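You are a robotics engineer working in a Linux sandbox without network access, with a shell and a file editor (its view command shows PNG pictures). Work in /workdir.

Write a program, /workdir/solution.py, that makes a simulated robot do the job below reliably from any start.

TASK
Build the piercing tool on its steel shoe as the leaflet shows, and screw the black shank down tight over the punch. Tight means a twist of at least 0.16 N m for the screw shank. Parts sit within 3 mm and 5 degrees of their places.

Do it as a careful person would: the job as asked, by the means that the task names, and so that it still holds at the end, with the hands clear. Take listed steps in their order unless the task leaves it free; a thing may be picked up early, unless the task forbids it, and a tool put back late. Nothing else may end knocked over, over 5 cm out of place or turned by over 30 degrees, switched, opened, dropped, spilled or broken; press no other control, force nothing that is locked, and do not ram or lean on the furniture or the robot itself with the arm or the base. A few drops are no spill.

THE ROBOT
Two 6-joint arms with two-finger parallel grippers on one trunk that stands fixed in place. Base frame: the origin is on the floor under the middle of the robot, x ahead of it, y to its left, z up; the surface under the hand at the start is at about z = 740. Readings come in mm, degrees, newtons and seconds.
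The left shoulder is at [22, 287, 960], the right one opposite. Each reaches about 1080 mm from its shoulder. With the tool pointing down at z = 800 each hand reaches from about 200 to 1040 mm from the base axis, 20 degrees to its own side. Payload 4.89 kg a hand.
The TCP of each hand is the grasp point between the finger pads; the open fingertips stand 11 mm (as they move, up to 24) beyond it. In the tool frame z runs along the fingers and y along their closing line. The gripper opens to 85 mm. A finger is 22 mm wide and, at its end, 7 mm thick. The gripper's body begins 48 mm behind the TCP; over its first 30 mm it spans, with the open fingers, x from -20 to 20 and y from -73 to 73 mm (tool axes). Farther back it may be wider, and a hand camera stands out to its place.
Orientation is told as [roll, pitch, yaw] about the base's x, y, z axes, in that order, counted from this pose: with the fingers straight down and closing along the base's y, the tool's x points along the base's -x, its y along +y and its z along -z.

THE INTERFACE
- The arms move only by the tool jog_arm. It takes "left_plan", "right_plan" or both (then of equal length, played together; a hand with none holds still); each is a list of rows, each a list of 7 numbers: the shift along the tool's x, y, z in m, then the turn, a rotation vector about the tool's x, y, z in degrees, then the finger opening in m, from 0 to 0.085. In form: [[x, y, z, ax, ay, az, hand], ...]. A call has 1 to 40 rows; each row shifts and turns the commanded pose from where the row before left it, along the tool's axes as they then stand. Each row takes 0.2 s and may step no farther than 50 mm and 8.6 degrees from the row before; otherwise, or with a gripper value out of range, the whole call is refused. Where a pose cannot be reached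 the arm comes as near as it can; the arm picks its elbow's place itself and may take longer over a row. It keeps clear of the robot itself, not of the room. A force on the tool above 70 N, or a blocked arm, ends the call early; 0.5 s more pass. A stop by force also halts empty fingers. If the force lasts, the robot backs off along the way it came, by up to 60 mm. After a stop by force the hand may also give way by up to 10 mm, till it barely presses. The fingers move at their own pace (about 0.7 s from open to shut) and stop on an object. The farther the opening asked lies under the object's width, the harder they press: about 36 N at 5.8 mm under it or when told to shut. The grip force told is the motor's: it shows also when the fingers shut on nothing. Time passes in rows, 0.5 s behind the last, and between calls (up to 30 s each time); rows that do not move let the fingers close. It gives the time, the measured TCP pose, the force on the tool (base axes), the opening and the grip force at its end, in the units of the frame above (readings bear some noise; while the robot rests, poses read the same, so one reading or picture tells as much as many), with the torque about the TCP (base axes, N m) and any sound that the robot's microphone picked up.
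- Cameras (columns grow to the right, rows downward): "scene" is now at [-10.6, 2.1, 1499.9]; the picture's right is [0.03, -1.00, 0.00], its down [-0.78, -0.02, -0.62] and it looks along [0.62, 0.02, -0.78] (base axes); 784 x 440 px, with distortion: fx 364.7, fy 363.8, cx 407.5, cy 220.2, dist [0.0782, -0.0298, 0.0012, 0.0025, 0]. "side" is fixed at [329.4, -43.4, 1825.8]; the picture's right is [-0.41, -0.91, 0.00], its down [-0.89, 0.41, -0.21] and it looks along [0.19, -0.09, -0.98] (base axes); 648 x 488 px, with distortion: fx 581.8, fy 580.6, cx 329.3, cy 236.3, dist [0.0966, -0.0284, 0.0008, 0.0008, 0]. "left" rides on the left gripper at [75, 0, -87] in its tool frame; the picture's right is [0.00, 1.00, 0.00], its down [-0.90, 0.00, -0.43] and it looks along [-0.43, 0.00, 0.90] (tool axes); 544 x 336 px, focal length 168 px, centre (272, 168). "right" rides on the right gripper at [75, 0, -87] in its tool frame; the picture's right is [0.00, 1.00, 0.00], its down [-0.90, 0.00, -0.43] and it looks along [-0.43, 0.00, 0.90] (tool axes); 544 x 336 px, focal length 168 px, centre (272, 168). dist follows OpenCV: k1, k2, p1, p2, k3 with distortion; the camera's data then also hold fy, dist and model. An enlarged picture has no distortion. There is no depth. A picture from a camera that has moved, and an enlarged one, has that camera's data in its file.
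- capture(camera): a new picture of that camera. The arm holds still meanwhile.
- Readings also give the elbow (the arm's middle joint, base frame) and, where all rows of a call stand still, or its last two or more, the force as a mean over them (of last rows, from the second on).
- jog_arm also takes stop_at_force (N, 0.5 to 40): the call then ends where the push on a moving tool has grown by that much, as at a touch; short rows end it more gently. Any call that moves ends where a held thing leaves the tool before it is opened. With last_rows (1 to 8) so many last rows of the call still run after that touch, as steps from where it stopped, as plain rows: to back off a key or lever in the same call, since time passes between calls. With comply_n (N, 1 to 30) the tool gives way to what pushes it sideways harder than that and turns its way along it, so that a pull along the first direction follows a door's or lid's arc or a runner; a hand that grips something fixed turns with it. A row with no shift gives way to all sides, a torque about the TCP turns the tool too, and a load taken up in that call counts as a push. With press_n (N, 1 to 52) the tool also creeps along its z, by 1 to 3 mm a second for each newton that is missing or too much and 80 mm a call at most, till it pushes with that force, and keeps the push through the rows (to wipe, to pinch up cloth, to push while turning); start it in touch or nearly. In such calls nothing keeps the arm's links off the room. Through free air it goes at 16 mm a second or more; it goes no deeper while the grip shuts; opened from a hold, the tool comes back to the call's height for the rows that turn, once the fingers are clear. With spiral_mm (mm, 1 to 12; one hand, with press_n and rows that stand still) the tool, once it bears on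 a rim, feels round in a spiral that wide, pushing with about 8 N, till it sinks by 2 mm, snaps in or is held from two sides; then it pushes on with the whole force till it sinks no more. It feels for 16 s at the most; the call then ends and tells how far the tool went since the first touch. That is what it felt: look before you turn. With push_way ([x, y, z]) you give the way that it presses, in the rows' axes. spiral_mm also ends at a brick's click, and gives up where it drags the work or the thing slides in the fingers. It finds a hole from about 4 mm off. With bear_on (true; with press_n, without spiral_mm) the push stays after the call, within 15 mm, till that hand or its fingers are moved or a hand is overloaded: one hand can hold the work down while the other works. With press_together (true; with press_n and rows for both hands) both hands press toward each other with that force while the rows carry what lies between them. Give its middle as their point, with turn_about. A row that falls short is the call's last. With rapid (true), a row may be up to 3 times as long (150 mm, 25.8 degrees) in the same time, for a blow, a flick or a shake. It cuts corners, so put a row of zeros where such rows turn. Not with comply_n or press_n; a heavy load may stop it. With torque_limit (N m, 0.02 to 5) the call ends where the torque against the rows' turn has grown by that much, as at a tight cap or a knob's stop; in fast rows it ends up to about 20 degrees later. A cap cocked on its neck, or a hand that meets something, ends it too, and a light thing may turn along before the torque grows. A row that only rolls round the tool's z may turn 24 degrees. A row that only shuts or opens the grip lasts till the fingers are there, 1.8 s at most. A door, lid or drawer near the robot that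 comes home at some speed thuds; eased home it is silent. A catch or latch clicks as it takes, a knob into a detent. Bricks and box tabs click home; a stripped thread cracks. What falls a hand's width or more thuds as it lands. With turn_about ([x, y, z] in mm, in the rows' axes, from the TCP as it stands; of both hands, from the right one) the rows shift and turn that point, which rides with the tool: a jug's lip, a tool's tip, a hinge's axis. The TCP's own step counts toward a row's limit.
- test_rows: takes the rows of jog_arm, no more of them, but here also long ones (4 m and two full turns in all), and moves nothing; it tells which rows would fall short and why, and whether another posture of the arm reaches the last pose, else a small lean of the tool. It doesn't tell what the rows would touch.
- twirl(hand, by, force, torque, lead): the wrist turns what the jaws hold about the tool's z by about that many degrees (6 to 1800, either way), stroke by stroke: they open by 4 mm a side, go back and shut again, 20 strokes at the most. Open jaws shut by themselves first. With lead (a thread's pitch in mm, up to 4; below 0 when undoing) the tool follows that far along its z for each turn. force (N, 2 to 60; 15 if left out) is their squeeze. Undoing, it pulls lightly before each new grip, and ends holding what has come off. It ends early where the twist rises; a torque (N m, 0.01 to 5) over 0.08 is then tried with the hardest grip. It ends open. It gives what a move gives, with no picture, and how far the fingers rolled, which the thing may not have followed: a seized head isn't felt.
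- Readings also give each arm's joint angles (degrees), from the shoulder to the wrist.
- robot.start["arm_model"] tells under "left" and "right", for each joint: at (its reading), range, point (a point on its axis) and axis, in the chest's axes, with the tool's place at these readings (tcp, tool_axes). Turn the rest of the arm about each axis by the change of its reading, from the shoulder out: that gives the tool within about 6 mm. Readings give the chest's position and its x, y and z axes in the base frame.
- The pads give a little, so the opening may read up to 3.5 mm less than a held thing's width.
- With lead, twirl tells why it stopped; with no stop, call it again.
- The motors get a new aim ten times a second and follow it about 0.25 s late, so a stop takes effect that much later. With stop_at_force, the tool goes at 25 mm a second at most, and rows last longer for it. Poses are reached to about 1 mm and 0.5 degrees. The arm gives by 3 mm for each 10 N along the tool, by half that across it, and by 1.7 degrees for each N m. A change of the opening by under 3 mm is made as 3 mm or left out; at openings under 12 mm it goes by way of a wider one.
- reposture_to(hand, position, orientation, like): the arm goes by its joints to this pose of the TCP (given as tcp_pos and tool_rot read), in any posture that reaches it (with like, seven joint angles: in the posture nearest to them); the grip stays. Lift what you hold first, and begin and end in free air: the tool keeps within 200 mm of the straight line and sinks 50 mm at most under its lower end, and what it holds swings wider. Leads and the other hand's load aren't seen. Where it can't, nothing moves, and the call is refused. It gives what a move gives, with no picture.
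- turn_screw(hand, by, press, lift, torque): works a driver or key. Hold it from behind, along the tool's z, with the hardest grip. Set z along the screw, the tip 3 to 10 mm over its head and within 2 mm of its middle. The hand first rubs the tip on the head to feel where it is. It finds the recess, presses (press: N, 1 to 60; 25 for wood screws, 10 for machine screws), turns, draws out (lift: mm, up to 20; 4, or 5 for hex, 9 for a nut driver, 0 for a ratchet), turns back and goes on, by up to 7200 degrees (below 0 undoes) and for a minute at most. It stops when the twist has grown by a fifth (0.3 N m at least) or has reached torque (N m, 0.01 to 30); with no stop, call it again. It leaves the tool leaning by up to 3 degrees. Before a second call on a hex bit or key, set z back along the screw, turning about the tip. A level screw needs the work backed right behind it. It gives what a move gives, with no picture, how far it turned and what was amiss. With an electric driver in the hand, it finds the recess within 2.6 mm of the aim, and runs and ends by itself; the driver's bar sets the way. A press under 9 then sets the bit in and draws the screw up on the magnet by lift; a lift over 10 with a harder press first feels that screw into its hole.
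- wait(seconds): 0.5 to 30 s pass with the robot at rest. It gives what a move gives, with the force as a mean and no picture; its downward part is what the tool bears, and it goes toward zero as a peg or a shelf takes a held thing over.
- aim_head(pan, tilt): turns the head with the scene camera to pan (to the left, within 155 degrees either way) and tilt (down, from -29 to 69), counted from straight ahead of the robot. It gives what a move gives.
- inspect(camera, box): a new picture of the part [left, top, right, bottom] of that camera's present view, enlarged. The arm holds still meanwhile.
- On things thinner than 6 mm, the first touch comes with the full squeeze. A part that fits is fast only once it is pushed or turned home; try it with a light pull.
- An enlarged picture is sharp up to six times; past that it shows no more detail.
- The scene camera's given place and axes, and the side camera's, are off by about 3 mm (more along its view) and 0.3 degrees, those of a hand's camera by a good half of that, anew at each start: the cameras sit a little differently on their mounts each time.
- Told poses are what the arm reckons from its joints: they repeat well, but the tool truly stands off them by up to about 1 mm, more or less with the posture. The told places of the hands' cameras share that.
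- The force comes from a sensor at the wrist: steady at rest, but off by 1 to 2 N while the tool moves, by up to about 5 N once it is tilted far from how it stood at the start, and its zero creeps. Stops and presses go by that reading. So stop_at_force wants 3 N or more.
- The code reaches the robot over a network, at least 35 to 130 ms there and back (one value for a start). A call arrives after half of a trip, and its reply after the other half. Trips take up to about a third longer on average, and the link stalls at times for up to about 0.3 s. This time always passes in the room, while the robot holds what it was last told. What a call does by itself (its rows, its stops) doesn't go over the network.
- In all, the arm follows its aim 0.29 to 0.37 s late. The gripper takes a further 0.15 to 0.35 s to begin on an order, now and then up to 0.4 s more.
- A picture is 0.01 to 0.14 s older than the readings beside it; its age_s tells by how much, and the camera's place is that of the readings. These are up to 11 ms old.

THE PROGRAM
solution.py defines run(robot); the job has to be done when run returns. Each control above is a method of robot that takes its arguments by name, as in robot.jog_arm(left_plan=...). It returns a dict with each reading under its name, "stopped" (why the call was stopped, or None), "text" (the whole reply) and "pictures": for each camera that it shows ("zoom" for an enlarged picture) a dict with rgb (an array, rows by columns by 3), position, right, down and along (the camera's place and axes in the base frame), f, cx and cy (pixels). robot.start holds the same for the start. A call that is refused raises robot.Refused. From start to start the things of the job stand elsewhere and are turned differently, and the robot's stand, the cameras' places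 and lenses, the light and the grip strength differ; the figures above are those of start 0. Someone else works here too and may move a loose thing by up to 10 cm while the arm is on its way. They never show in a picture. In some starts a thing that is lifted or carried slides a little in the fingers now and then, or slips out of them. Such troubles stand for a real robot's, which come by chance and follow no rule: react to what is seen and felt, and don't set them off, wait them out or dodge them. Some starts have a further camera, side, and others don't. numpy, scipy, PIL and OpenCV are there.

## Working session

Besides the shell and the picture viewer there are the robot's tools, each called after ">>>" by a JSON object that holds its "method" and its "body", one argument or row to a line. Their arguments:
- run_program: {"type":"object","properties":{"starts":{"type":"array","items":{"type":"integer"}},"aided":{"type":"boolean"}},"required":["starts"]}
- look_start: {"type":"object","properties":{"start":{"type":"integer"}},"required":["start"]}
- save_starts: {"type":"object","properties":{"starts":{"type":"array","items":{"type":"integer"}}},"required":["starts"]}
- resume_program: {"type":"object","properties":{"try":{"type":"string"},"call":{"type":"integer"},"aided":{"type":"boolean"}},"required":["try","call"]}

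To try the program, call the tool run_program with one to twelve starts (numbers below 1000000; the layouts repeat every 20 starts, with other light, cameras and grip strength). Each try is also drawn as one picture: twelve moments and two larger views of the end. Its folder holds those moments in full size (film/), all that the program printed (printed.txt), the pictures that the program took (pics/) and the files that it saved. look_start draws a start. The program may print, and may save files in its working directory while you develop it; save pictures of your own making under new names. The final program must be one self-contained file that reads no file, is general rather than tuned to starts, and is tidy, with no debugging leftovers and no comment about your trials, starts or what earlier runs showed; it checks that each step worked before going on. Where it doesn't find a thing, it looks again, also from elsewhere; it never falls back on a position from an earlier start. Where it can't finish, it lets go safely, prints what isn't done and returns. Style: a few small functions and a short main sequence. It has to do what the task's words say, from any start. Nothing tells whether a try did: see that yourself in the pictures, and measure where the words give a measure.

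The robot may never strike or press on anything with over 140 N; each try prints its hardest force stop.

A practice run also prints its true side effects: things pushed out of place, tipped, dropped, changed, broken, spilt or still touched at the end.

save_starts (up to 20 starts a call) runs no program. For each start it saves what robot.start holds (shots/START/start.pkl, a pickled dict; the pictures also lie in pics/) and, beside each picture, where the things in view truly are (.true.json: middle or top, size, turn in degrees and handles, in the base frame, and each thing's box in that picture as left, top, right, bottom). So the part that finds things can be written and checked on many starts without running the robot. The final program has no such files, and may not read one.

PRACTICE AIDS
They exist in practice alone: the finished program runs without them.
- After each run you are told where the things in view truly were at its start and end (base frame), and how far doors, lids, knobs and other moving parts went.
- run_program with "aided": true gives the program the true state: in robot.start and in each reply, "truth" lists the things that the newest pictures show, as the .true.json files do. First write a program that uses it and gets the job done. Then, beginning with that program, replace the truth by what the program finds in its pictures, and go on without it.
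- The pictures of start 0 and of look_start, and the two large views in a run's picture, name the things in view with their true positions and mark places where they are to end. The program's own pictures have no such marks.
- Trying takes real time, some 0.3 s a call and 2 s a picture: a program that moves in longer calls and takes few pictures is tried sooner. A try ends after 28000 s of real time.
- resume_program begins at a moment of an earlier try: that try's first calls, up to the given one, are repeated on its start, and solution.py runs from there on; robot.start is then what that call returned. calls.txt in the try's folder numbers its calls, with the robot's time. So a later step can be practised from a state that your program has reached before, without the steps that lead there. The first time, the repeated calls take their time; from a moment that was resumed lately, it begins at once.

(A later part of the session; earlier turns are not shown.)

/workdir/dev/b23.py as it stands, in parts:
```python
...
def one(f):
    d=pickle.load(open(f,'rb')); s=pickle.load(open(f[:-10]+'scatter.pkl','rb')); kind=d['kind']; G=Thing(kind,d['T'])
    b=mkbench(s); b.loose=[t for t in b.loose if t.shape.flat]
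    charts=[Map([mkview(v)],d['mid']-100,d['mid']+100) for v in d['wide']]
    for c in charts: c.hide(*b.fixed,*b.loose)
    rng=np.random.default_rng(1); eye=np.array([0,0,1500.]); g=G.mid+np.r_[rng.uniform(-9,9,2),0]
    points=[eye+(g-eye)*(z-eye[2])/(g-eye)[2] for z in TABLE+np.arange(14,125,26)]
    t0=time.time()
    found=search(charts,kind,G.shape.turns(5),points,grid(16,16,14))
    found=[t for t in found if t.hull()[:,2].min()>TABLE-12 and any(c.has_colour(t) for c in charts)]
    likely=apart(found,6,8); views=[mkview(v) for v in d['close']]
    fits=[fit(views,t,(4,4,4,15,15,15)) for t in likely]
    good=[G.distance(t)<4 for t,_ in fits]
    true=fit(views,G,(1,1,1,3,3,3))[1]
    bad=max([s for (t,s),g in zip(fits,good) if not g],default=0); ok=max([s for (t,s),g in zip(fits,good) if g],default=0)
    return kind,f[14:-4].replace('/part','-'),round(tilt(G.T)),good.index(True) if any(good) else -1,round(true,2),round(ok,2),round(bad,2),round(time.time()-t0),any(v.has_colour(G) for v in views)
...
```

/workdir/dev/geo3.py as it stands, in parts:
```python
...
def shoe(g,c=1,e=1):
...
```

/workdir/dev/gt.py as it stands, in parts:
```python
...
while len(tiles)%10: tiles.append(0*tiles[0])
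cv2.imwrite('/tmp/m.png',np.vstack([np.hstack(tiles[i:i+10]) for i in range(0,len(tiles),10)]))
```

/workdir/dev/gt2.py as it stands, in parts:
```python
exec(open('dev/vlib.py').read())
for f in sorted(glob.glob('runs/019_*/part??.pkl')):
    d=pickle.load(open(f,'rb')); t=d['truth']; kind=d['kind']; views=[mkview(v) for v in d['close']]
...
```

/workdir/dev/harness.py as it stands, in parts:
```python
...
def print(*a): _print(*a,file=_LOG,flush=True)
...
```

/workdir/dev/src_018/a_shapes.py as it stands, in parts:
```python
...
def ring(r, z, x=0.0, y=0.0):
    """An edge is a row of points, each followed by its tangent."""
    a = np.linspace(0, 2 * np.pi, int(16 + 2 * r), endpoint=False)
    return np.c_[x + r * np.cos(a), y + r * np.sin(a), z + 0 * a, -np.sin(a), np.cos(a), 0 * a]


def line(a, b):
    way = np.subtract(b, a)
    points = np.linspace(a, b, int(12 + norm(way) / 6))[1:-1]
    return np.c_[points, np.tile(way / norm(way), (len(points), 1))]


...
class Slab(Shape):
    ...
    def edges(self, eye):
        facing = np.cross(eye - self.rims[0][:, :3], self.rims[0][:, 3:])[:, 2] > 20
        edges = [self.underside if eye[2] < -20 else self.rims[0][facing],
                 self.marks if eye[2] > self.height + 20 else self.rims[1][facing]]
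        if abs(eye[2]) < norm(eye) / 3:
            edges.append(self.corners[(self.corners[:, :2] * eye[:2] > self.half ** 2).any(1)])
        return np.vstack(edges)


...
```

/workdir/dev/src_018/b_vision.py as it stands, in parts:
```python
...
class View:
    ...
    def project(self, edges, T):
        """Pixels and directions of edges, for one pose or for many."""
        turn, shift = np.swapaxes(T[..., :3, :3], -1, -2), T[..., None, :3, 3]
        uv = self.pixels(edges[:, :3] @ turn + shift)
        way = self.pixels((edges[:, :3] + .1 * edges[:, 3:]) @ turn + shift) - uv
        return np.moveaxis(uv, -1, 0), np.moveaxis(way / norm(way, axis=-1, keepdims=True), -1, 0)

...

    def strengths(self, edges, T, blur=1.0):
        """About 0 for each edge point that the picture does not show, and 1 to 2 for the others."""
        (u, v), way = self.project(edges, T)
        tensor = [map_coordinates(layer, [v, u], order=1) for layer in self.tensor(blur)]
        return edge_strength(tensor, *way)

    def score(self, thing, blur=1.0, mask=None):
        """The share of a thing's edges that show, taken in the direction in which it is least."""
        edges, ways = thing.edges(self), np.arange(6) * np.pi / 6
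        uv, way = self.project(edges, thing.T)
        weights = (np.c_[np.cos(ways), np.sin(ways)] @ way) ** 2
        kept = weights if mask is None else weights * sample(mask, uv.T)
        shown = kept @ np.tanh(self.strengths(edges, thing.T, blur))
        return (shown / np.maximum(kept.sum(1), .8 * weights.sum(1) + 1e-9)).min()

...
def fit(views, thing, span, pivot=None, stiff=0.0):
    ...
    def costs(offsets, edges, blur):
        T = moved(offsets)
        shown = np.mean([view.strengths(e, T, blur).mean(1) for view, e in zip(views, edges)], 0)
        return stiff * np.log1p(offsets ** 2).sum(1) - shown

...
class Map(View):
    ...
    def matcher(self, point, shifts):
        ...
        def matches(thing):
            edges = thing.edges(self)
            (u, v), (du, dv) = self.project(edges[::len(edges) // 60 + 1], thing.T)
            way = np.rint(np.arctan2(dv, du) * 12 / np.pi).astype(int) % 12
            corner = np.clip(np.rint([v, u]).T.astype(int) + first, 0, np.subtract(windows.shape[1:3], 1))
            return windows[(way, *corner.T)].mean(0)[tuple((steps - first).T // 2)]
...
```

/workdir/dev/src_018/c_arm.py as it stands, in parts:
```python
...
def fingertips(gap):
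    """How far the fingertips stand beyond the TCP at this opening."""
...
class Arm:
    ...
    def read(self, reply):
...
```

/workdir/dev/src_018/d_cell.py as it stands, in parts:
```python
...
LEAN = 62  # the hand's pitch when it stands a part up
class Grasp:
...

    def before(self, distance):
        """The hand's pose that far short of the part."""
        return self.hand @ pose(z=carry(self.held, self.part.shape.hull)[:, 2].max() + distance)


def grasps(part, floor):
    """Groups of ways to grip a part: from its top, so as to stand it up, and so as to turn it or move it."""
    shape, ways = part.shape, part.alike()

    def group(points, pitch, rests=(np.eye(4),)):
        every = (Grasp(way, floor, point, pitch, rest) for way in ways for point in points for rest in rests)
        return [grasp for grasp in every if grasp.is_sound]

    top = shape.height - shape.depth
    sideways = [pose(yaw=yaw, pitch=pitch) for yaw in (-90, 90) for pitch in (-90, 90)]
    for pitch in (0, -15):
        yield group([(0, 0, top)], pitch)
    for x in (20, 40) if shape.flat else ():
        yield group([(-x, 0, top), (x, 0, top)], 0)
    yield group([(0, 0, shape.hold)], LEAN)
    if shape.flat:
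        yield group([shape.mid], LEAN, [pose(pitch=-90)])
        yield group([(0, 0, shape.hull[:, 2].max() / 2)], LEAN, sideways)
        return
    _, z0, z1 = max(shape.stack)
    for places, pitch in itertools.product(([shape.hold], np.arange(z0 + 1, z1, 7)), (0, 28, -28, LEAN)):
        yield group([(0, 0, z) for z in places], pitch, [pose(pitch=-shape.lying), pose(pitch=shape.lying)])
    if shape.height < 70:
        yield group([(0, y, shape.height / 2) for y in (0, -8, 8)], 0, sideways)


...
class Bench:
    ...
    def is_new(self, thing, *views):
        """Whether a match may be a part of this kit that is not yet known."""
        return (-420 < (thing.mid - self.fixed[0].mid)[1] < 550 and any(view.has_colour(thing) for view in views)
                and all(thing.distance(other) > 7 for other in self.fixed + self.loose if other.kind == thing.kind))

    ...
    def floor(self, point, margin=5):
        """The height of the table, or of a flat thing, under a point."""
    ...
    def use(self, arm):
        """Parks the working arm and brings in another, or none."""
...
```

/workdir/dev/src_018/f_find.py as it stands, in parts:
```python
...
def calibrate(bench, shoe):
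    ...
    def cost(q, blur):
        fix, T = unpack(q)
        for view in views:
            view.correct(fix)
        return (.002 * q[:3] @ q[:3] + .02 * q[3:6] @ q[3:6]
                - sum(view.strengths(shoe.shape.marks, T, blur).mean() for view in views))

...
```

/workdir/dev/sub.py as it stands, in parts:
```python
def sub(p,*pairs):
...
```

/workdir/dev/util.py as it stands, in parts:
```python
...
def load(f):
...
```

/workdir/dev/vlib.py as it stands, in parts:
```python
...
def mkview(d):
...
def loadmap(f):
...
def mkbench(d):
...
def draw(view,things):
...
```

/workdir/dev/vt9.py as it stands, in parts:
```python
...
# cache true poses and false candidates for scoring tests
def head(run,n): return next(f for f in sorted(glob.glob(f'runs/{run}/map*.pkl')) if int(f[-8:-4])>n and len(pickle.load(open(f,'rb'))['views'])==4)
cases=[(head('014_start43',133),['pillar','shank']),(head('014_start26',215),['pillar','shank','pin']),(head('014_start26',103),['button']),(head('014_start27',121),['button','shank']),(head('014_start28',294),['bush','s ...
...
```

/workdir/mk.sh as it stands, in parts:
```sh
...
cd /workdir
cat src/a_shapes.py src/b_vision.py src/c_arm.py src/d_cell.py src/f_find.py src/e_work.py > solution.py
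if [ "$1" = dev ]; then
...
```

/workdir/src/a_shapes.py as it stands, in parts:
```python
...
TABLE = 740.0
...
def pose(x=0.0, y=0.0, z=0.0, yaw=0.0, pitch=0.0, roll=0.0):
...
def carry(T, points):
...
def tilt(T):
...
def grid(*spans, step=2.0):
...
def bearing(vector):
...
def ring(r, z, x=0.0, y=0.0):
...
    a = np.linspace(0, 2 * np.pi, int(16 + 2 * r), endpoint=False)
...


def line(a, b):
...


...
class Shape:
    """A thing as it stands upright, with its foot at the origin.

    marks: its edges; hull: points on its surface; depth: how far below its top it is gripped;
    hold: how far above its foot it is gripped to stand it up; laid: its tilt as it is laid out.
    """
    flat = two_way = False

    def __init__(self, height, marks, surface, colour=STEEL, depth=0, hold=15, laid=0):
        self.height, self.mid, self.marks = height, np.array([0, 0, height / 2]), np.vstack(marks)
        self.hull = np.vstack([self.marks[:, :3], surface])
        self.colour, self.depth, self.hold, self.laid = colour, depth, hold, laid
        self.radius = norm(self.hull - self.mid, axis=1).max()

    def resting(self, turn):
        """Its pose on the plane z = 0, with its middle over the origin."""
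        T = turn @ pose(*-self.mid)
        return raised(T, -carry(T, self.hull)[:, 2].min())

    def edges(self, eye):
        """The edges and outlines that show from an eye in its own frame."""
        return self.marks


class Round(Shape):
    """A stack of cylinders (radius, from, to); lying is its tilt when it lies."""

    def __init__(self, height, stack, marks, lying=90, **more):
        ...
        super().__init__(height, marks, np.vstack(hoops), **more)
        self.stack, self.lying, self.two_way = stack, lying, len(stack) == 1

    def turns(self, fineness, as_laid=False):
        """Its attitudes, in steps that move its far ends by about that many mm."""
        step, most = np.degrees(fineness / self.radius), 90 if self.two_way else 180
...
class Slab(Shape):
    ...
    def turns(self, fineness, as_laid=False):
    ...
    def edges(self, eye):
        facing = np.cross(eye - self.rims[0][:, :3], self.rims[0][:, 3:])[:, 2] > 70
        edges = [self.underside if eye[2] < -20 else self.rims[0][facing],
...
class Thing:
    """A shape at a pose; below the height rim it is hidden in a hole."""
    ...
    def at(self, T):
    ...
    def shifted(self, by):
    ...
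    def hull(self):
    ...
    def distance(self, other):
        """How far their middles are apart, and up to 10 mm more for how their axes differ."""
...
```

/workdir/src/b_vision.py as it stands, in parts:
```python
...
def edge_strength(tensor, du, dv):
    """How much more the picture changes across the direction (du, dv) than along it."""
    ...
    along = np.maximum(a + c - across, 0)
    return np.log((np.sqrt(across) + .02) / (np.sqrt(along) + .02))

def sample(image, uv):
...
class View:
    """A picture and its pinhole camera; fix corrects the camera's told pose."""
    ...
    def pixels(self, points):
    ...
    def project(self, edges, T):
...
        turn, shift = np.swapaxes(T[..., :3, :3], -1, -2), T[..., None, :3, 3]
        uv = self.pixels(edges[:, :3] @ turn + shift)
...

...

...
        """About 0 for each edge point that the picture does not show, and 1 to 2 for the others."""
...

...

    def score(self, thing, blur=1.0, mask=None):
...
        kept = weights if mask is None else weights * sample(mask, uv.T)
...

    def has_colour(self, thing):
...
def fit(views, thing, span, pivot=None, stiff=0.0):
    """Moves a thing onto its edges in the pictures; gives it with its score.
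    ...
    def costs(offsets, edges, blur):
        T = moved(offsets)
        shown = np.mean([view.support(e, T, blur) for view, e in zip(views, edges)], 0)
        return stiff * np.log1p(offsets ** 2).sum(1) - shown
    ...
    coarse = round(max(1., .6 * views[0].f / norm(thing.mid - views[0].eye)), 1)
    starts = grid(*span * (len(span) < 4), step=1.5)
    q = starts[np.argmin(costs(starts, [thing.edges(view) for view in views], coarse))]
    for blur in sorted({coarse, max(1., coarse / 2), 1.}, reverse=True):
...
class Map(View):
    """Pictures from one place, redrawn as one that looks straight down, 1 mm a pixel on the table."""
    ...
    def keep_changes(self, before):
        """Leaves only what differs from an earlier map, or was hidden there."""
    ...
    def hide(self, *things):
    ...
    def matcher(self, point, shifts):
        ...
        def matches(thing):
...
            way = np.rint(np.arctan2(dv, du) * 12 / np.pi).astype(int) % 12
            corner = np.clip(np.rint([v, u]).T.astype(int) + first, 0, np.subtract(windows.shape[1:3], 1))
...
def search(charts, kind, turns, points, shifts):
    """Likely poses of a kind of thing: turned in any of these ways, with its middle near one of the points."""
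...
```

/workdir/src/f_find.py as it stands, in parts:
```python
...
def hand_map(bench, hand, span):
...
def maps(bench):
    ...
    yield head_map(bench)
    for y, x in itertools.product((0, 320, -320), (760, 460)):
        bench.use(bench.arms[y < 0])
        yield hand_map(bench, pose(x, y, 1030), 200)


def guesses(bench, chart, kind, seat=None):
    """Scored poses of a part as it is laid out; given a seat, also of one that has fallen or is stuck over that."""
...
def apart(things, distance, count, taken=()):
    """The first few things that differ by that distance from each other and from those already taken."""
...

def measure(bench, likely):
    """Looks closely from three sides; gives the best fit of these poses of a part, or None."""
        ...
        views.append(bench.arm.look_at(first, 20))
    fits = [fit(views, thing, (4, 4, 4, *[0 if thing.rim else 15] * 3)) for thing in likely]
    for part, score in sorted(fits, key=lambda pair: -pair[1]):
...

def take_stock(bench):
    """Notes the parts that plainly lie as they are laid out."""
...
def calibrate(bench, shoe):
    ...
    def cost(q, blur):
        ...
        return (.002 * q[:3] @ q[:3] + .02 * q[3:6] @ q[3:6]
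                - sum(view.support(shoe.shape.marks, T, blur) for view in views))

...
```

```bash
cd /workdir && export OMP_NUM_THREADS=1 OPENBLAS_NUM_THREADS=1 && cp -r src dev/src_018 && cat dev/sub.py && python3 - <<'E'
exec(open('dev/sub.py').read())
sub('src/a_shapes.py',
('''    """An edge is a row of points, each followed by its tangent."""
    a = np.linspace(0, 2 * np.pi, int(16 + 2 * r), endpoint=False)
    return np.c_[x + r * np.cos(a), y + r * np.sin(a), z + 0 * a, -np.sin(a), np.cos(a), 0 * a]''',
'''    """An edge is a row of points, each followed by its step along the edge."""
    a = np.linspace(0, 2 * np.pi, int(16 + 2 * r), endpoint=False)
    u, v = r * np.cos(a), r * np.sin(a)
    return np.c_[x + u, y + v, z + 0 * a, -v * a[1], u * a[1], 0 * a]'''),
('''    way = np.subtract(b, a)
    points = np.linspace(a, b, int(12 + norm(way) / 6))[1:-1]
    return np.c_[points, np.tile(way / norm(way), (len(points), 1))]''',
'''    points = np.linspace(a, b, int(12 + norm(np.subtract(b, a)) / 6))
    return np.c_[points[1:-1], np.diff(points[1:], axis=0)]'''),
("self.rims[0][:, 3:])[:, 2] > 20","self.rims[0][:, 3:])[:, 2] > 70"))
sub('src/b_vision.py',
('''        """Pixels and directions of edges, for one pose or for many."""''','''        """Pixels, directions and shares in the whole length of edges, for one pose or for many."""'''),
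('''        way = self.pixels((edges[:, :3] + .1 * edges[:, 3:]) @ turn + shift) - uv
        return np.moveaxis(uv, -1, 0), np.moveaxis(way / norm(way, axis=-1, keepdims=True), -1, 0)''',
'''        way = np.moveaxis(self.pixels((edges[:, :3] + edges[:, 3:]) @ turn + shift) - uv, -1, 0)
        length = np.hypot(*way)
        return np.moveaxis(uv, -1, 0), way / length, length / length.sum(-1, keepdims=True)'''),
('''    def strengths(self, edges, T, blur=1.0):
        """About 0 for each edge point that the picture does not show, and 1 to 2 for the others."""
        (u, v), way = self.project(edges, T)
        tensor = [map_coordinates(layer, [v, u], order=1) for layer in self.tensor(blur)]
        return edge_strength(tensor, *way)
''','''    def strengths(self, uv, way, blur):
        """About 0 for each edge point that the picture does not show, and 1 to 2 for the others."""
        return edge_strength([map_coordinates(layer, uv[::-1], order=1) for layer in self.tensor(blur)], *way)

    def support(self, edges, T, blur):
        uv, way, share = self.project(edges, T)
        return (self.strengths(uv, way, blur) * share).sum(-1)
'''),
('''        """The share of a thing's edges that show, taken in the direction in which it is least."""
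        edges, ways = thing.edges(self), np.arange(6) * np.pi / 6
        uv, way = self.project(edges, thing.T)
        weights = (np.c_[np.cos(ways), np.sin(ways)] @ way) ** 2
        kept = weights if mask is None else weights * sample(mask, uv.T)
        shown = kept @ np.tanh(self.strengths(edges, thing.T, blur))
        return (shown / np.maximum(kept.sum(1), .8 * weights.sum(1) + 1e-9)).min()''',
'''        """The share of a thing's edges that show: halfway from its mean to that in the weakest direction."""
        (uv, way, share), ways = self.project(thing.edges(self), thing.T), np.arange(6) * np.pi / 6
        weights = share * (np.c_[np.cos(ways), np.sin(ways)] @ way) ** 2
        kept = weights if mask is None else weights * sample(mask, uv.T)
        shown = kept @ np.tanh(self.strengths(uv, way, blur))
        whole = np.maximum(kept.sum(1), .8 * weights.sum(1) + 1e-9)
        return (shown.sum() / whole.sum() + (shown / whole).min()) / 2'''),
("view.strengths(e, T, blur).mean(1) for","view.support(e, T, blur) for"),
('''            edges = thing.edges(self)
            (u, v), (du, dv) = self.project(edges[::len(edges) // 60 + 1], thing.T)
''','''            uv, way, share = self.project(thing.edges(self), thing.T)
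            (u, v), (du, dv) = np.take([uv, way], np.searchsorted(np.cumsum(share), np.arange(.01, 1, .02)), -1)
'''))
sub('src/f_find.py',("view.strengths(shoe.shape.marks, T, blur).mean()","view.support(shoe.shape.marks, T, blur)"))
E
time python3 dev/b23.py pillar pin punch
```

```text
def sub(p,*pairs):
    p='/workdir/'+p; s=open(p).read()
    for a,b in pairs:
        assert s.count(a)==1,(p,a,s.count(a))
        s=s.replace(a,b)
    open(p,'w').write(s)
pillar true [0.31, 0.51, 0.51, 0.53, 0.54, 0.55] ranks [-1, 0, -1, -1, 0, 0, 0, 7, -1, 1, -1, 0, 0, 0, -1] t 20
   BAD pillar 1-03 89 -1 0.54 0 0.58 13 True
   BAD pillar 12-03 90 -1 0.62 0 0.42 19 True
   BAD pillar 12-06 90 -1 0.59 0 0.39 12 True
   BAD pillar 2-03 90 7 0.51 0.41 0.53 13 True
   BAD pillar 2-06 91 -1 0.51 0 0.37 19 True
   BAD pillar 4-06 90 -1 0.31 0 0.36 12 True
   BAD pillar 8-06 90 -1 0.53 0 0.56 12 True
pin true [0.62, 0.63, 0.7, 0.72, 0.73, 0.75] ranks [0, 0, 0, 0, 0, 2, 0, 0] t 7
punch true [0.54, 0.64, 0.64, 0.66, 0.67, 0.7] ranks [0, 0, 1, 0, 0, 0, 0, 1] t 21
real	3m19.715s
user	6m25.975s
sys	0m1.847s
```

```bash
cd /workdir && export OMP_NUM_THREADS=1 OPENBLAS_NUM_THREADS=1 && cat > dev/b23v.py <<'E'
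exec(open('dev/vlib.py').read()); cv2.setNumThreads(1)
if os.environ.get('V'): exec(open(os.environ['V']).read())
from multiprocessing import Pool
def one(name):
    f='runs/019_start'+name.replace('-','/part')+'.pkl'
    d=pickle.load(open(f,'rb')); s=pickle.load(open(f[:-10]+'scatter.pkl','rb')); kind=d['kind']; G=Thing(kind,d['T'])
    b=mkbench(s); b.loose=[t for t in b.loose if t.shape.flat]
    charts=[Map([mkview(v)],d['mid']-100,d['mid']+100) for v in d['wide']]
    for c in charts: c.hide(*b.fixed,*b.loose)
    rng=np.random.default_rng(1); eye=np.array([0,0,1500.]); g=G.mid+np.r_[rng.uniform(-9,9,2),0]
    points=[eye+(g-eye)*(z-eye[2])/(g-eye)[2] for z in TABLE+np.arange(14,125,26)]
    found=search(charts,kind,G.shape.turns(5),points,grid(16,16,14))
    found=[t for t in found if t.hull()[:,2].min()>TABLE-12 and any(c.has_colour(t) for c in charts)]
    likely=apart(found,6,8); views=[mkview(v) for v in d['close']]
    fits=[fit(views,t,(4,4,4,15,15,15)) for t in likely]
    sc=lambda t:np.mean([c.score(t,1.6,c.open) for c in charts])
    print(name,'G',(G.mid-d['truth']['centre']).round(1),round(tilt(G.T)),f'{sc(G):.2f}','|',' '.join(f'{sc(l):.2f}{(l.mid-G.mid).round().astype(int)}>{s:.2f}{(t.mid-G.mid).round().astype(int)}@{tilt(t.T):.0f}' for l,(t,s) in list(zip(likely,fits))[:4]))
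    t=max(fits,key=lambda p:p[1])[0]; out=[]
    for v in views+charts[1:2]:
        im=draw(v,[t]); u,w=v.pixels(G.mid).astype(int); r=int((G.shape.radius+10)*v.f/norm(G.mid-v.eye))
        out.append(cv2.resize(cv2.copyMakeBorder(im,r,r,r,r,0)[w:w+2*r,u:u+2*r],(350,350)))
    return np.hstack(out)
cv2.imwrite('/tmp/m.png',np.vstack(Pool(2).map(one,sys.argv[1:],1)))
E
python3 dev/b23v.py 1-03 12-06 2-06 8-06
```

```text
12-06 G [ 0.  -0.8  1.7] 90 0.50 | 0.51[ 3  1 -2]>0.36[ 4 -1 -6]@90 0.47[-5  1 -2]>0.39[-5 -1 -1]@90 0.42[-5 -1  4]>0.35[-5 -2  4]@80 0.41[  5   3 -10]>0.20[  9   6 -12]@83
8-06 G [ 0.2 -0.1  0.1] 90 0.33 | 0.50[ 0 -6  6]>0.38[-1 -6  6]@92 0.48[ 0 -4  0]>0.56[-1 -3  4]@94 0.45[0 0 8]>0.33[0 0 5]@96 0.45[0 6 2]>0.41[-1  6  2]@84
```

View /tmp/m.png

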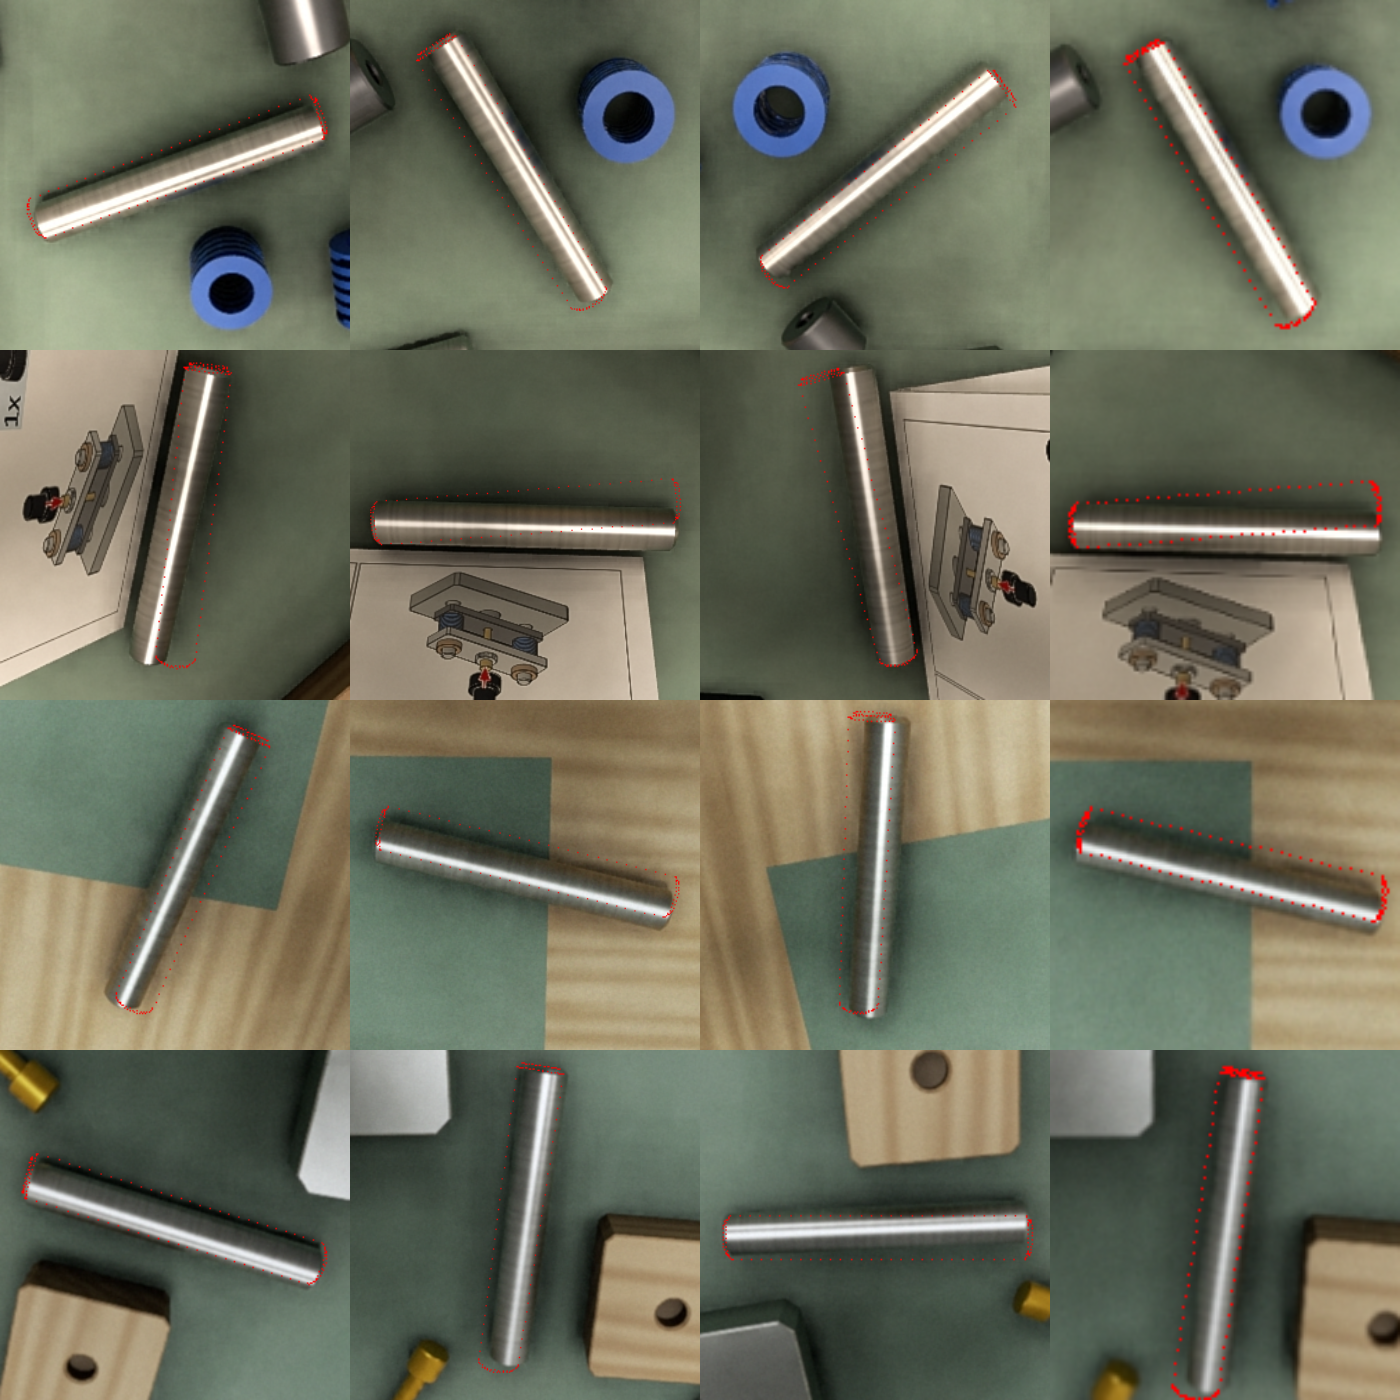

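```bash
cd /workdir && export OMP_NUM_THREADS=1 OPENBLAS_NUM_THREADS=1 && cat > dev/b3p.py <<'E'
exec(open('dev/vlib.py').read()); cv2.setNumThreads(1)
from multiprocessing import Pool
P=dict(k=1,hp=0,eps=.02)
def tensor(self, blur):
    if blur not in self.tensors:
        image=np.log(self.rgb.astype(np.float32)+20); image+=(P['k']-1)*(image-image.mean(2,keepdims=True))
        image = cv2.GaussianBlur(image, (0, 0), blur)-(cv2.GaussianBlur(image,(0,0),blur*P['hp']) if P['hp'] else 0)
        gu, gv = (cv2.Sobel(image, -1, *order) * blur / 8 for order in ((1, 0), (0, 1)))
        self.tensors[blur] = [(gu * gu).mean(2), (gu * gv).mean(2), (gv * gv).mean(2)]
    return self.tensors[blur]
View.tensor=tensor
def edge_strength(tensor, du, dv):
    a, b, c = tensor
    across = np.maximum(a * dv * dv - 2 * b * du * dv + c * du * du, 0)
    along = np.maximum(a + c - across, 0)
    return np.log((np.sqrt(across) + P['eps']) / (np.sqrt(along) + P['eps']))
def one(a):
    f,p=a; P.update(p); d=pickle.load(open(f,'rb')); G=Thing(d['kind'],d['T']); c=np.array(d['truth']['centre'],float); G=G.shifted(c-G.mid)
    views=[mkview(v) for v in d['close']]; side=np.cross(G.T[:3,2],[0,0,1]); 
    fits=[fit(views,G.shifted(side*a+[0,0,b]),(4,4,4,15,15,15)) for a,b in((0,0),(5,0),(-5,0),(3,5),(-3,5),(3,-5),(-3,-5))]
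    e=[norm(t.mid-c) for t,s in fits]; s=[s for t,s in fits]
    return e[int(np.argmax(s))],max(s),np.mean(np.array(e)<2.5)
fs=[f for f in sorted(glob.glob('runs/019_*/part??.pkl')) if pickle.load(open(f,'rb'))['kind'] in sys.argv[1].split()]
with Pool(2) as pool:
  for p in eval(sys.argv[2]):
    r=np.array(pool.map(one,[(f,dict(zip(('k','hp','eps'),p))) for f in fs],1))
    print(p,'err',np.sort(r[:,0])[::-1][:7].round(1),'score',np.sort(r[:,1])[:4].round(2),np.median(r[:,1]).round(2),'conv',r[:,2].mean().round(2),flush=True)
E
time python3 dev/b3p.py pillar "[(1,0,.02),(3,0,.02),(5,0,.02),(1,3,.01),(3,3,.02),(3,3,.01),(5,3,.02),(3,2,.01)]"
```

```text
(1, 0, 0.02) err [6.1 5.3 5.  3.8 2.6 1.9 1.7] score [0.38 0.49 0.53 0.53] 0.58 conv 0.27
(3, 0, 0.02) err [5.6 5.  4.2 2.6 1.9 1.7 1.6] score [0.38 0.53 0.56 0.56] 0.59 conv 0.31
(5, 0, 0.02) err [4.1 2.7 2.  1.9 1.7 1.6 1.6] score [0.39 0.54 0.55 0.58] 0.63 conv 0.31
(1, 3, 0.01) err [4.  2.6 2.1 1.8 1.7 1.7 1.5] score [0.35 0.46 0.51 0.52] 0.58 conv 0.24
(3, 3, 0.02) err [2.7 2.1 1.8 1.7 1.6 1.6 1.5] score [0.29 0.41 0.47 0.5 ] 0.51 conv 0.3
(3, 3, 0.01) err [2.7 2.  1.8 1.7 1.7 1.6 1.6] score [0.36 0.46 0.51 0.56] 0.59 conv 0.3
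(5, 3, 0.02) err [2.7 2.1 2.  1.8 1.6 1.6 1.6] score [0.33 0.4  0.49 0.5 ] 0.53 conv 0.34
(3, 2, 0.01) err [6.1 5.6 4.1 2.6 2.  1.9 1.7] score [0.33 0.37 0.48 0.49] 0.53 conv 0.32
real	1m53.614s
user	3m33.768s
sys	0m2.657s
```

```bash
cd /workdir && export OMP_NUM_THREADS=1 OPENBLAS_NUM_THREADS=1 && python3 - <<'E'
exec(open('dev/sub.py').read())
sub('src/b_vision.py',
("np.log((np.sqrt(across) + .02) / (np.sqrt(along) + .02))","np.log((np.sqrt(across) + .012) / (np.sqrt(along) + .012))"),
('''        if blur not in self.tensors:
            image = cv2.GaussianBlur(np.log(self.rgb.astype(np.float32) + 20), (0, 0), blur)
''','''        """Products of gradients; stressing hue and sharpness keeps shadows and highlights out of them."""
        if blur not in self.tensors:
            image = np.log(self.rgb.astype(np.float32) + 20)
            image = 3 * image - 2 * image.mean(2, keepdims=True)
            image = cv2.GaussianBlur(image, (0, 0), blur) - cv2.GaussianBlur(image, (0, 0), 3 * blur)
'''),
('''    starts = grid(*span * (len(span) < 4), step=1.5)
''','''    starts = grid(*span, step=1.5) if len(span) < 4 else span * SCATTER[:, free]
'''),
('''def edge_strength(''','''SCATTER = np.random.default_rng(0).uniform(-1, 1, (3000, 6)) * np.linspace(0, 1, 3000)[:, None] ** .25


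def edge_strength('''))
for f in ('dev/b23.py','dev/b23v.py'): sub(f,("(4,4,4,15,15,15)","(6,6,6,*[max(6,300/t.shape.radius)]*3)"))
E
time python3 dev/b23.py pillar pin punch
```

```text
pillar true [0.39, 0.45, 0.54, 0.54, 0.54, 0.56] ranks [-1, 0, 0, 0, 0, 0, 1, 0, 0, 0, -1, 0, 0, 0, 1] t 24
   BAD pillar 1-03 89 -1 0.56 0 0.49 24 True
   BAD pillar 4-06 90 -1 0.39 0 0.45 12 True
pin true [0.53, 0.64, 0.65, 0.72, 0.75, 0.75] ranks [0, 0, 0, 0, 0, 0, 0, 0] t 10
punch true [0.64, 0.66, 0.67, 0.71, 0.71, 0.73] ranks [0, 0, 0, 1, 0, 0, 0, 0] t 17
   BAD punch 12-10 92 0 0.71 0.57 0.65 14 True
real	3m15.921s
user	6m13.771s
sys	0m2.577s
```

```bash
cd /workdir && export OMP_NUM_THREADS=1 OPENBLAS_NUM_THREADS=1 && sed -i 's/list(zip(likely,fits))\[:4\]))/list(zip(likely,fits))[:6]),flush=True)/' dev/b23v.py && python3 dev/b23v.py 1-03 12-10 4-06
```

```text
1-03 G [-0.4  0.4  1.3] 89 0.53 | 0.57[0 0 5]>0.46[ 1 -4  3]@91 0.46[-2  2 -1]>0.49[ 2 -3  4]@89 0.45[ 0 -4 -1]>0.48[ 2 -3  4]@89 0.43[-4 10 -1]>0.28[-3  6 -1]@89 0.37[12 -4 11]>0.16[ 7 -6  5]@80 0.36[ 2  0 11]>0.33[ 3 -4  8]@80
12-10 G [-0. -2. -1.] 92 0.45 | 0.44[ 0  1 -1]>0.57[ 0  0 -1]@88 0.36[-6 13  3]>0.22[-7  9  3]@91 0.34[0 7 5]>0.25[2 8 3]@71 0.33[-8  9  1]>0.22[-7  9 -3]@92 0.30[-12  13  21]>0.18[-15  13  18]@145 0.29[-4 -1 11]>0.65[0 0 4]@92
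4-06 G [0.4 2.  0.8] 90 0.29 | 0.37[12  2 -1]>0.45[18 -5  3]@76 0.37[12  0 13]>0.37[17 -5 12]@66 0.35[12  2  7]>0.29[16 -1  7]@79 0.35[-23  -9  21]>0.15[-25 -14  23]@69 0.34[12 -6 15]>0.37[16 -3 12]@57 0.34[12  2 19]>0.33[15 -3 14]@59
```

```bash
cd /workdir && export OMP_NUM_THREADS=1 OPENBLAS_NUM_THREADS=1 && python3 - <<'E'
exec(open('dev/sub.py').read())
sub('src/a_shapes.py',
("    flat = two_way = False\n","    flat, two_way, lying = False, False, 0\n"),
('''    """A stack of cylinders (radius, from, to); lying is its tilt when it lies."""''','''    """A stack of cylinders (radius, from, to); lying is its tilt when it lies, core the axis of the thickest."""'''),
('''        self.stack, self.lying, self.two_way = stack, lying, len(stack) == 1
''','''        self.stack, self.lying, self.two_way = stack, lying, len(stack) == 1
        self.core = np.array([(0, 0, z) for z in np.arange(*max(stack)[1:])])
'''))
sub('src/d_cell.py',
('''    def before(self, distance):''','''    def bites(self):
        """Whether the pads cover enough of a round part's thickest stretch."""
        x, _, z = carry(self.held, self.part.shape.core).T
        return ((abs(x) < 11) & (z > 1.5 - fingertips(self.width))).sum() > 3

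    def before(self, distance):'''),
("return [grasp for grasp in every if grasp.is_sound]","return [grasp for grasp in every if grasp.is_sound and (shape.flat or grasp.bites())]"),
('''    _, z0, z1 = max(shape.stack)
    for places, pitch in itertools.product(([shape.hold], np.arange(z0 + 1, z1, 7)), (0, 28, -28, LEAN)):
''','''    along = np.arange(shape.core[0, 2] - 5, shape.core[-1, 2] + 6, 6)
    for places, pitch in itertools.product(([shape.hold], along), (0, 28, -28, LEAN)):
'''),
('''        return (-420 < (thing.mid - self.fixed[0].mid)[1] < 550 and any(view.has_colour(thing) for view in views)
''','''        x, y, _ = thing.mid - self.fixed[0].mid
        return (-370 < x < 270 and -420 < y < 550 and any(view.has_colour(thing) for view in views)
'''))
sub('src/f_find.py',
('''    for y, x in itertools.product((0, 320, -320), (760, 460)):
        bench.use(bench.arms[y < 0])
        yield hand_map(bench, pose(x, y, 1030), 200)
''','''    middle = bench.fixed[0].mid[:2] if bench.fixed else (600, 0)
    for aside, ahead in itertools.product((0, 300, -300), (150, -130)):
        hand = pose(*np.add(middle, (ahead, aside)), 1030)
        bench.use(bench.arms[int(hand[1, 3] < 0)])
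        yield hand_map(bench, hand, 200)
'''),
('''def measure(bench, likely):''','''def settled(bench, thing):
    """A thing as it would rest on what is under it."""
    pitch = min((0, thing.shape.lying, 180), key=lambda pitch: abs(pitch - tilt(thing.T)))
    turn = pose(yaw=bearing(thing.T[:, 2 if pitch % 180 else 0]), pitch=pitch)
    return thing.at(pose(*thing.mid[:2], bench.floor(thing.mid, 0)) @ thing.shape.resting(turn))


def best_fit(bench, views, likely):
    """The pose near one of these that the views show best, one at rest by preference; or None."""
    turn = 0 if likely[0].rim else max(6, 300 / likely[0].shape.radius)
    fits = [fit(views, thing, (6, 6, 6, turn, turn, turn)) for thing in likely]
    at_rest = [fit(views, settled(bench, thing), (6, 6, 0, 6, 0, 0)) for thing, _ in fits if not thing.rim]
    for part, score in sorted(fits + [(thing, 1.15 * score) for thing, score in at_rest], key=lambda pair: -pair[1]):
        lowest = min(part.hull(), key=lambda point: point[2])
        is_sunk = lowest[2] < bench.floor((*lowest[:2], part.mid[2]), -8) - 4 and part.shape.flat
        if score > .4 and not is_sunk and bench.is_new(part, *views):
            upright = pose(*part.mid, bearing(part.T[:, 0])) @ pose(*-part.shape.mid)
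            return part.at(upright) if tilt(part.T) < (2 if part.shape.flat else 5) else part


def measure(bench, likely):'''))
s=open('src/f_find.py').read()
a=s.index("    fits = [fit(views, thing, (4, 4, 4, *[0 if"); b=s.index("def take_stock")
s=s[:a]+"    return best_fit(bench, views, likely)\n\n\n"+s[b:]
s=s.replace("turn = 0 if likely[0].rim else max(6, 300 / likely[0].shape.radius)\n    fits = [fit(views, thing, (6, 6, 6, turn, turn, turn)) for thing in likely]","turn = max(6, 300 / likely[0].shape.radius)\n    fits = [fit(views, thing, (6, 6, 6, *[0 if thing.rim else turn] * 3)) for thing in likely]")
open('src/f_find.py','w').write(s)
s=open('dev/b23.py').read()
a=s.index("    fits=[fit"); 
s=s[:a]+'''    global fit
    log=[]; f0=fit
    def fit(*a): r=f0(*a); log.append(r); return r
    part=best_fit(b,views,likely); fit=f0
    e=G.shifted(np.array(d['truth']['centre'])-G.mid).distance(part) if part else 99
    sc=min(log,key=lambda p:p[0].distance(part))[1] if part else 0
    return kind,f[14:-4].replace('/part','-'),round(tilt(G.T)),round(e,1),round(sc,2),round(max([s for t,s in log if t.distance(G)>12],default=0),2),round(time.time()-t0)
fs=sorted(glob.glob('runs/019_*/part??.pkl'))
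if len(sys.argv)>1: fs=[f for f in fs if pickle.load(open(f,'rb'))['kind'] in sys.argv[1:]]
res=sorted(Pool(2).map(one,fs,1))
for k in sorted({r[0] for r in res}):
    rs=[r for r in res if r[0]==k]
    print(k,'scores',sorted(float(r[4]) for r in rs)[:5],'false',sorted(float(r[5]) for r in rs)[-4:],'err',sorted(float(r[3]) for r in rs)[-5:],'t',max(r[6] for r in rs))
    for r in rs:
        if r[3]>3.5: print('   BAD',*r)
'''
open('dev/b23.py','w').write(s)
E
time python3 dev/b23.py
```

```text
bush scores [0.62, 0.72, 0.72, 0.73, 0.75] false [0.6, 0.75, 0.75, 0.79] err [1.7, 1.7, 2.1, 2.2, 2.2] t 21
button scores [0.62, 0.68, 0.73, 0.74, 0.76] false [0.29, 0.3, 0.32, 0.32] err [1.4, 1.6, 1.7, 1.7, 1.8] t 13
pillar scores [0.43, 0.49, 0.5, 0.51, 0.53] false [0.38, 0.39, 0.47, 0.6] err [1.2, 1.3, 1.4, 2.2, 48.9] t 18
   BAD pillar 4-06 90 48.9 0.6 0.6 16
pin scores [0.57, 0.59, 0.65, 0.69, 0.7] false [0.24, 0.26, 0.3, 0.39] err [1.0, 1.3, 2.1, 2.2, 2.4] t 9
punch scores [0.6, 0.63, 0.65, 0.67, 0.7] false [0.33, 0.35, 0.38, 0.56] err [1.1, 1.3, 1.6, 1.9, 1.9] t 25
shank scores [0.62, 0.63, 0.64, 0.65, 0.66] false [0.25, 0.26, 0.27, 0.32] err [0.8, 1.0, 1.1, 1.3, 1.3] t 19
spring scores [0.56, 0.59, 0.59, 0.59, 0.6] false [0.42, 0.43, 0.44, 0.48] err [1.2, 1.3, 1.5, 1.5, 1.7] t 11
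real	8m58.867s
user	17m26.360s
sys	0m11.818s
```

```bash
cd /workdir && export OMP_NUM_THREADS=1 OPENBLAS_NUM_THREADS=1 && cat > dev/b1.py <<'E'
exec(open('dev/vlib.py').read()); cv2.setNumThreads(1)
from multiprocessing import Pool
def rank(b,m,kind,c,first=None):
    if first is not None: m.keep_changes(first)
    m.hide(*b.fixed,*b.loose); seat=Thing(kind,pose(*b.fixed[0].mid[:2],900))
    got=guesses(b,m,kind,seat); sc={id(t):s for t,s in got}; top=apart([t for t,_ in got],30,5)
    hit=[norm(m.pixels(t.mid)-m.pixels(c))<22 for t in top]
    r=hit.index(True) if any(hit) else -1
    return f"{r}:{sc[id(top[r])] if r>=0 else 0:.2f}/{max([sc[id(t)] for t,h in zip(top,hit) if not h],default=0):.2f}"
def one(f):
    if isinstance(f,tuple):
        run,kind,c,ms=f; out=[]; fd=pickle.load(open(f'runs/{run}/first.pkl','rb'))
        class F: rgb=cv2.imdecode(fd['rgb'],1); open=np.unpackbits(fd['open'])[:fd['shape'][0]*fd['shape'][1]].reshape(fd['shape'])
        for i,n in enumerate(ms):
            m,d=loadmap(f'runs/{run}/map{n:04d}.pkl'); out.append(rank(mkbench(d),m,kind,np.array(c,float),None if i else F))
        return print(run,kind,*out,flush=True)
    d=pickle.load(open(f,'rb')); run=f[:-10]; s=pickle.load(open(run+'scatter.pkl','rb')); kind=d['kind']; G=Thing(kind,d['T'])
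    b=mkbench(s); b.loose=[t for t in b.loose if t.shape.flat]
    for g in glob.glob(run+'part??.pkl'):
        if g!=f: e=pickle.load(open(g,'rb')); b.loose.append(Thing(e['kind'],e['T']))
    class F: rgb=cv2.imdecode(s['first']['rgb'],1); open=s['first']['open']
    ms=sorted(glob.glob(run+'map*.pkl'))[-5:]; t0=time.time()
    out=[rank(b,loadmap(ms[0])[0],kind,G.mid,F)]
    for mf in ms[1:]:
        m,_=loadmap(mf)
        if all(G.mid[:2]>m.low) and all(G.mid[:2]<m.high) and sample(m.open,m.pixels(G.mid[None])).all(): out.append(rank(b,m,kind,G.mid)); break
    print(f[14:-4],kind,round(tilt(G.T)),*out,round(time.time()-t0),flush=True)
fs=[f for f in sorted(glob.glob('runs/019_*/part??.pkl')) if pickle.load(open(f,'rb'))['kind'] in sys.argv[1:]]
fs=[('018_start43','punch',(633,122,773),(659,731,809)),('018_start30','punch',(678,166,746),(509,577,628)),('018_start32','pin',(752,151,745),(153,224,310))]+fs
Pool(2).map(one,fs,1)
E
time timeout 570 python3 dev/b1.py pin punch pillar
```

```text
018_start30 punch 0:0.52/0.41 0:0.56/0.53 0:0.56/0.54
018_start32 pin -1:0.00/0.36 1:0.38/0.39 -1:0.00/0.39
1/part01 pin 89 0:0.53/0.38 5
018_start43 punch -1:0.00/0.39 -1:0.00/0.42 -1:0.00/0.45
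1/part03 pillar 89 2:0.47/0.59 0:0.56/0.51 26
1/part06 pillar 90 0:0.66/0.62 0:0.68/0.51 27
12/part01 pin 90 0:0.72/0.35 0:0.51/0.43 4
1/part10 punch 63 0:0.52/0.47 1:0.52/0.54 26
12/part03 pillar 90 1:0.52/0.53 -1:0.00/0.51 21
12/part06 pillar 90 0:0.57/0.53 0:0.54/0.34 18
12/part10 punch 92 0:0.63/0.47 -1:0.00/0.69 21
14/part05 pin 90 0:0.54/0.44 -1:0.00/0.00 5
14/part01 punch 87 -1:0.00/0.53 -1:0.00/0.00 38
14/part07 pillar 90 1:0.41/0.42 3:0.45/0.48 51
17/part01 pin 91 0:0.75/0.37 0:0.54/0.52 5
14/part10 pillar 90 0:0.64/0.39 -1:0.00/0.04 46
17/part06 pillar 90 0:0.58/0.53 0:0.53/0.47 28
2/part01 pin 90 0:0.53/0.40 1:0.43/0.48 8
17/part10 punch 88 0:0.58/0.43 0:0.47/0.42 29
2/part03 pillar 90 1:0.56/0.57 0:0.49/0.45 32
2/part06 pillar 91 1:0.62/0.62 1:0.50/0.56 50
4/part01 pin 89 0:0.50/0.31 2:0.30/0.44 7
2/part10 punch 88 0:0.55/0.53 2:0.33/0.35 34
4/part03 pillar 90 4:0.32/0.43 1:0.44/0.47 37
4/part06 pillar 90 -1:0.00/0.43 1:0.46/0.47 38
6/part01 pin 93 0:0.62/0.35 -1:0.00/0.54 6
4/part10 punch 87 0:0.60/0.43 1:0.50/0.52 29
6/part03 pillar 90 0:0.52/0.46 0:0.43/0.41 27
6/part06 pillar 90 0:0.57/0.46 1:0.40/0.43 26
8/part01 pin 116 0:0.44/0.43 0:0.64/0.45 7
6/part10 punch 87 0:0.71/0.00 0:0.62/0.37 27
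8/part06 pillar 90 0:0.56/0.46 0:0.61/0.47 29
8/part03 pillar 90 -1:0.00/0.46 -1:0.00/0.65 32
8/part10 punch 88 0:0.61/0.43 0:0.49/0.42 26
real	7m23.028s
user	14m2.850s
sys	0m10.477s
```

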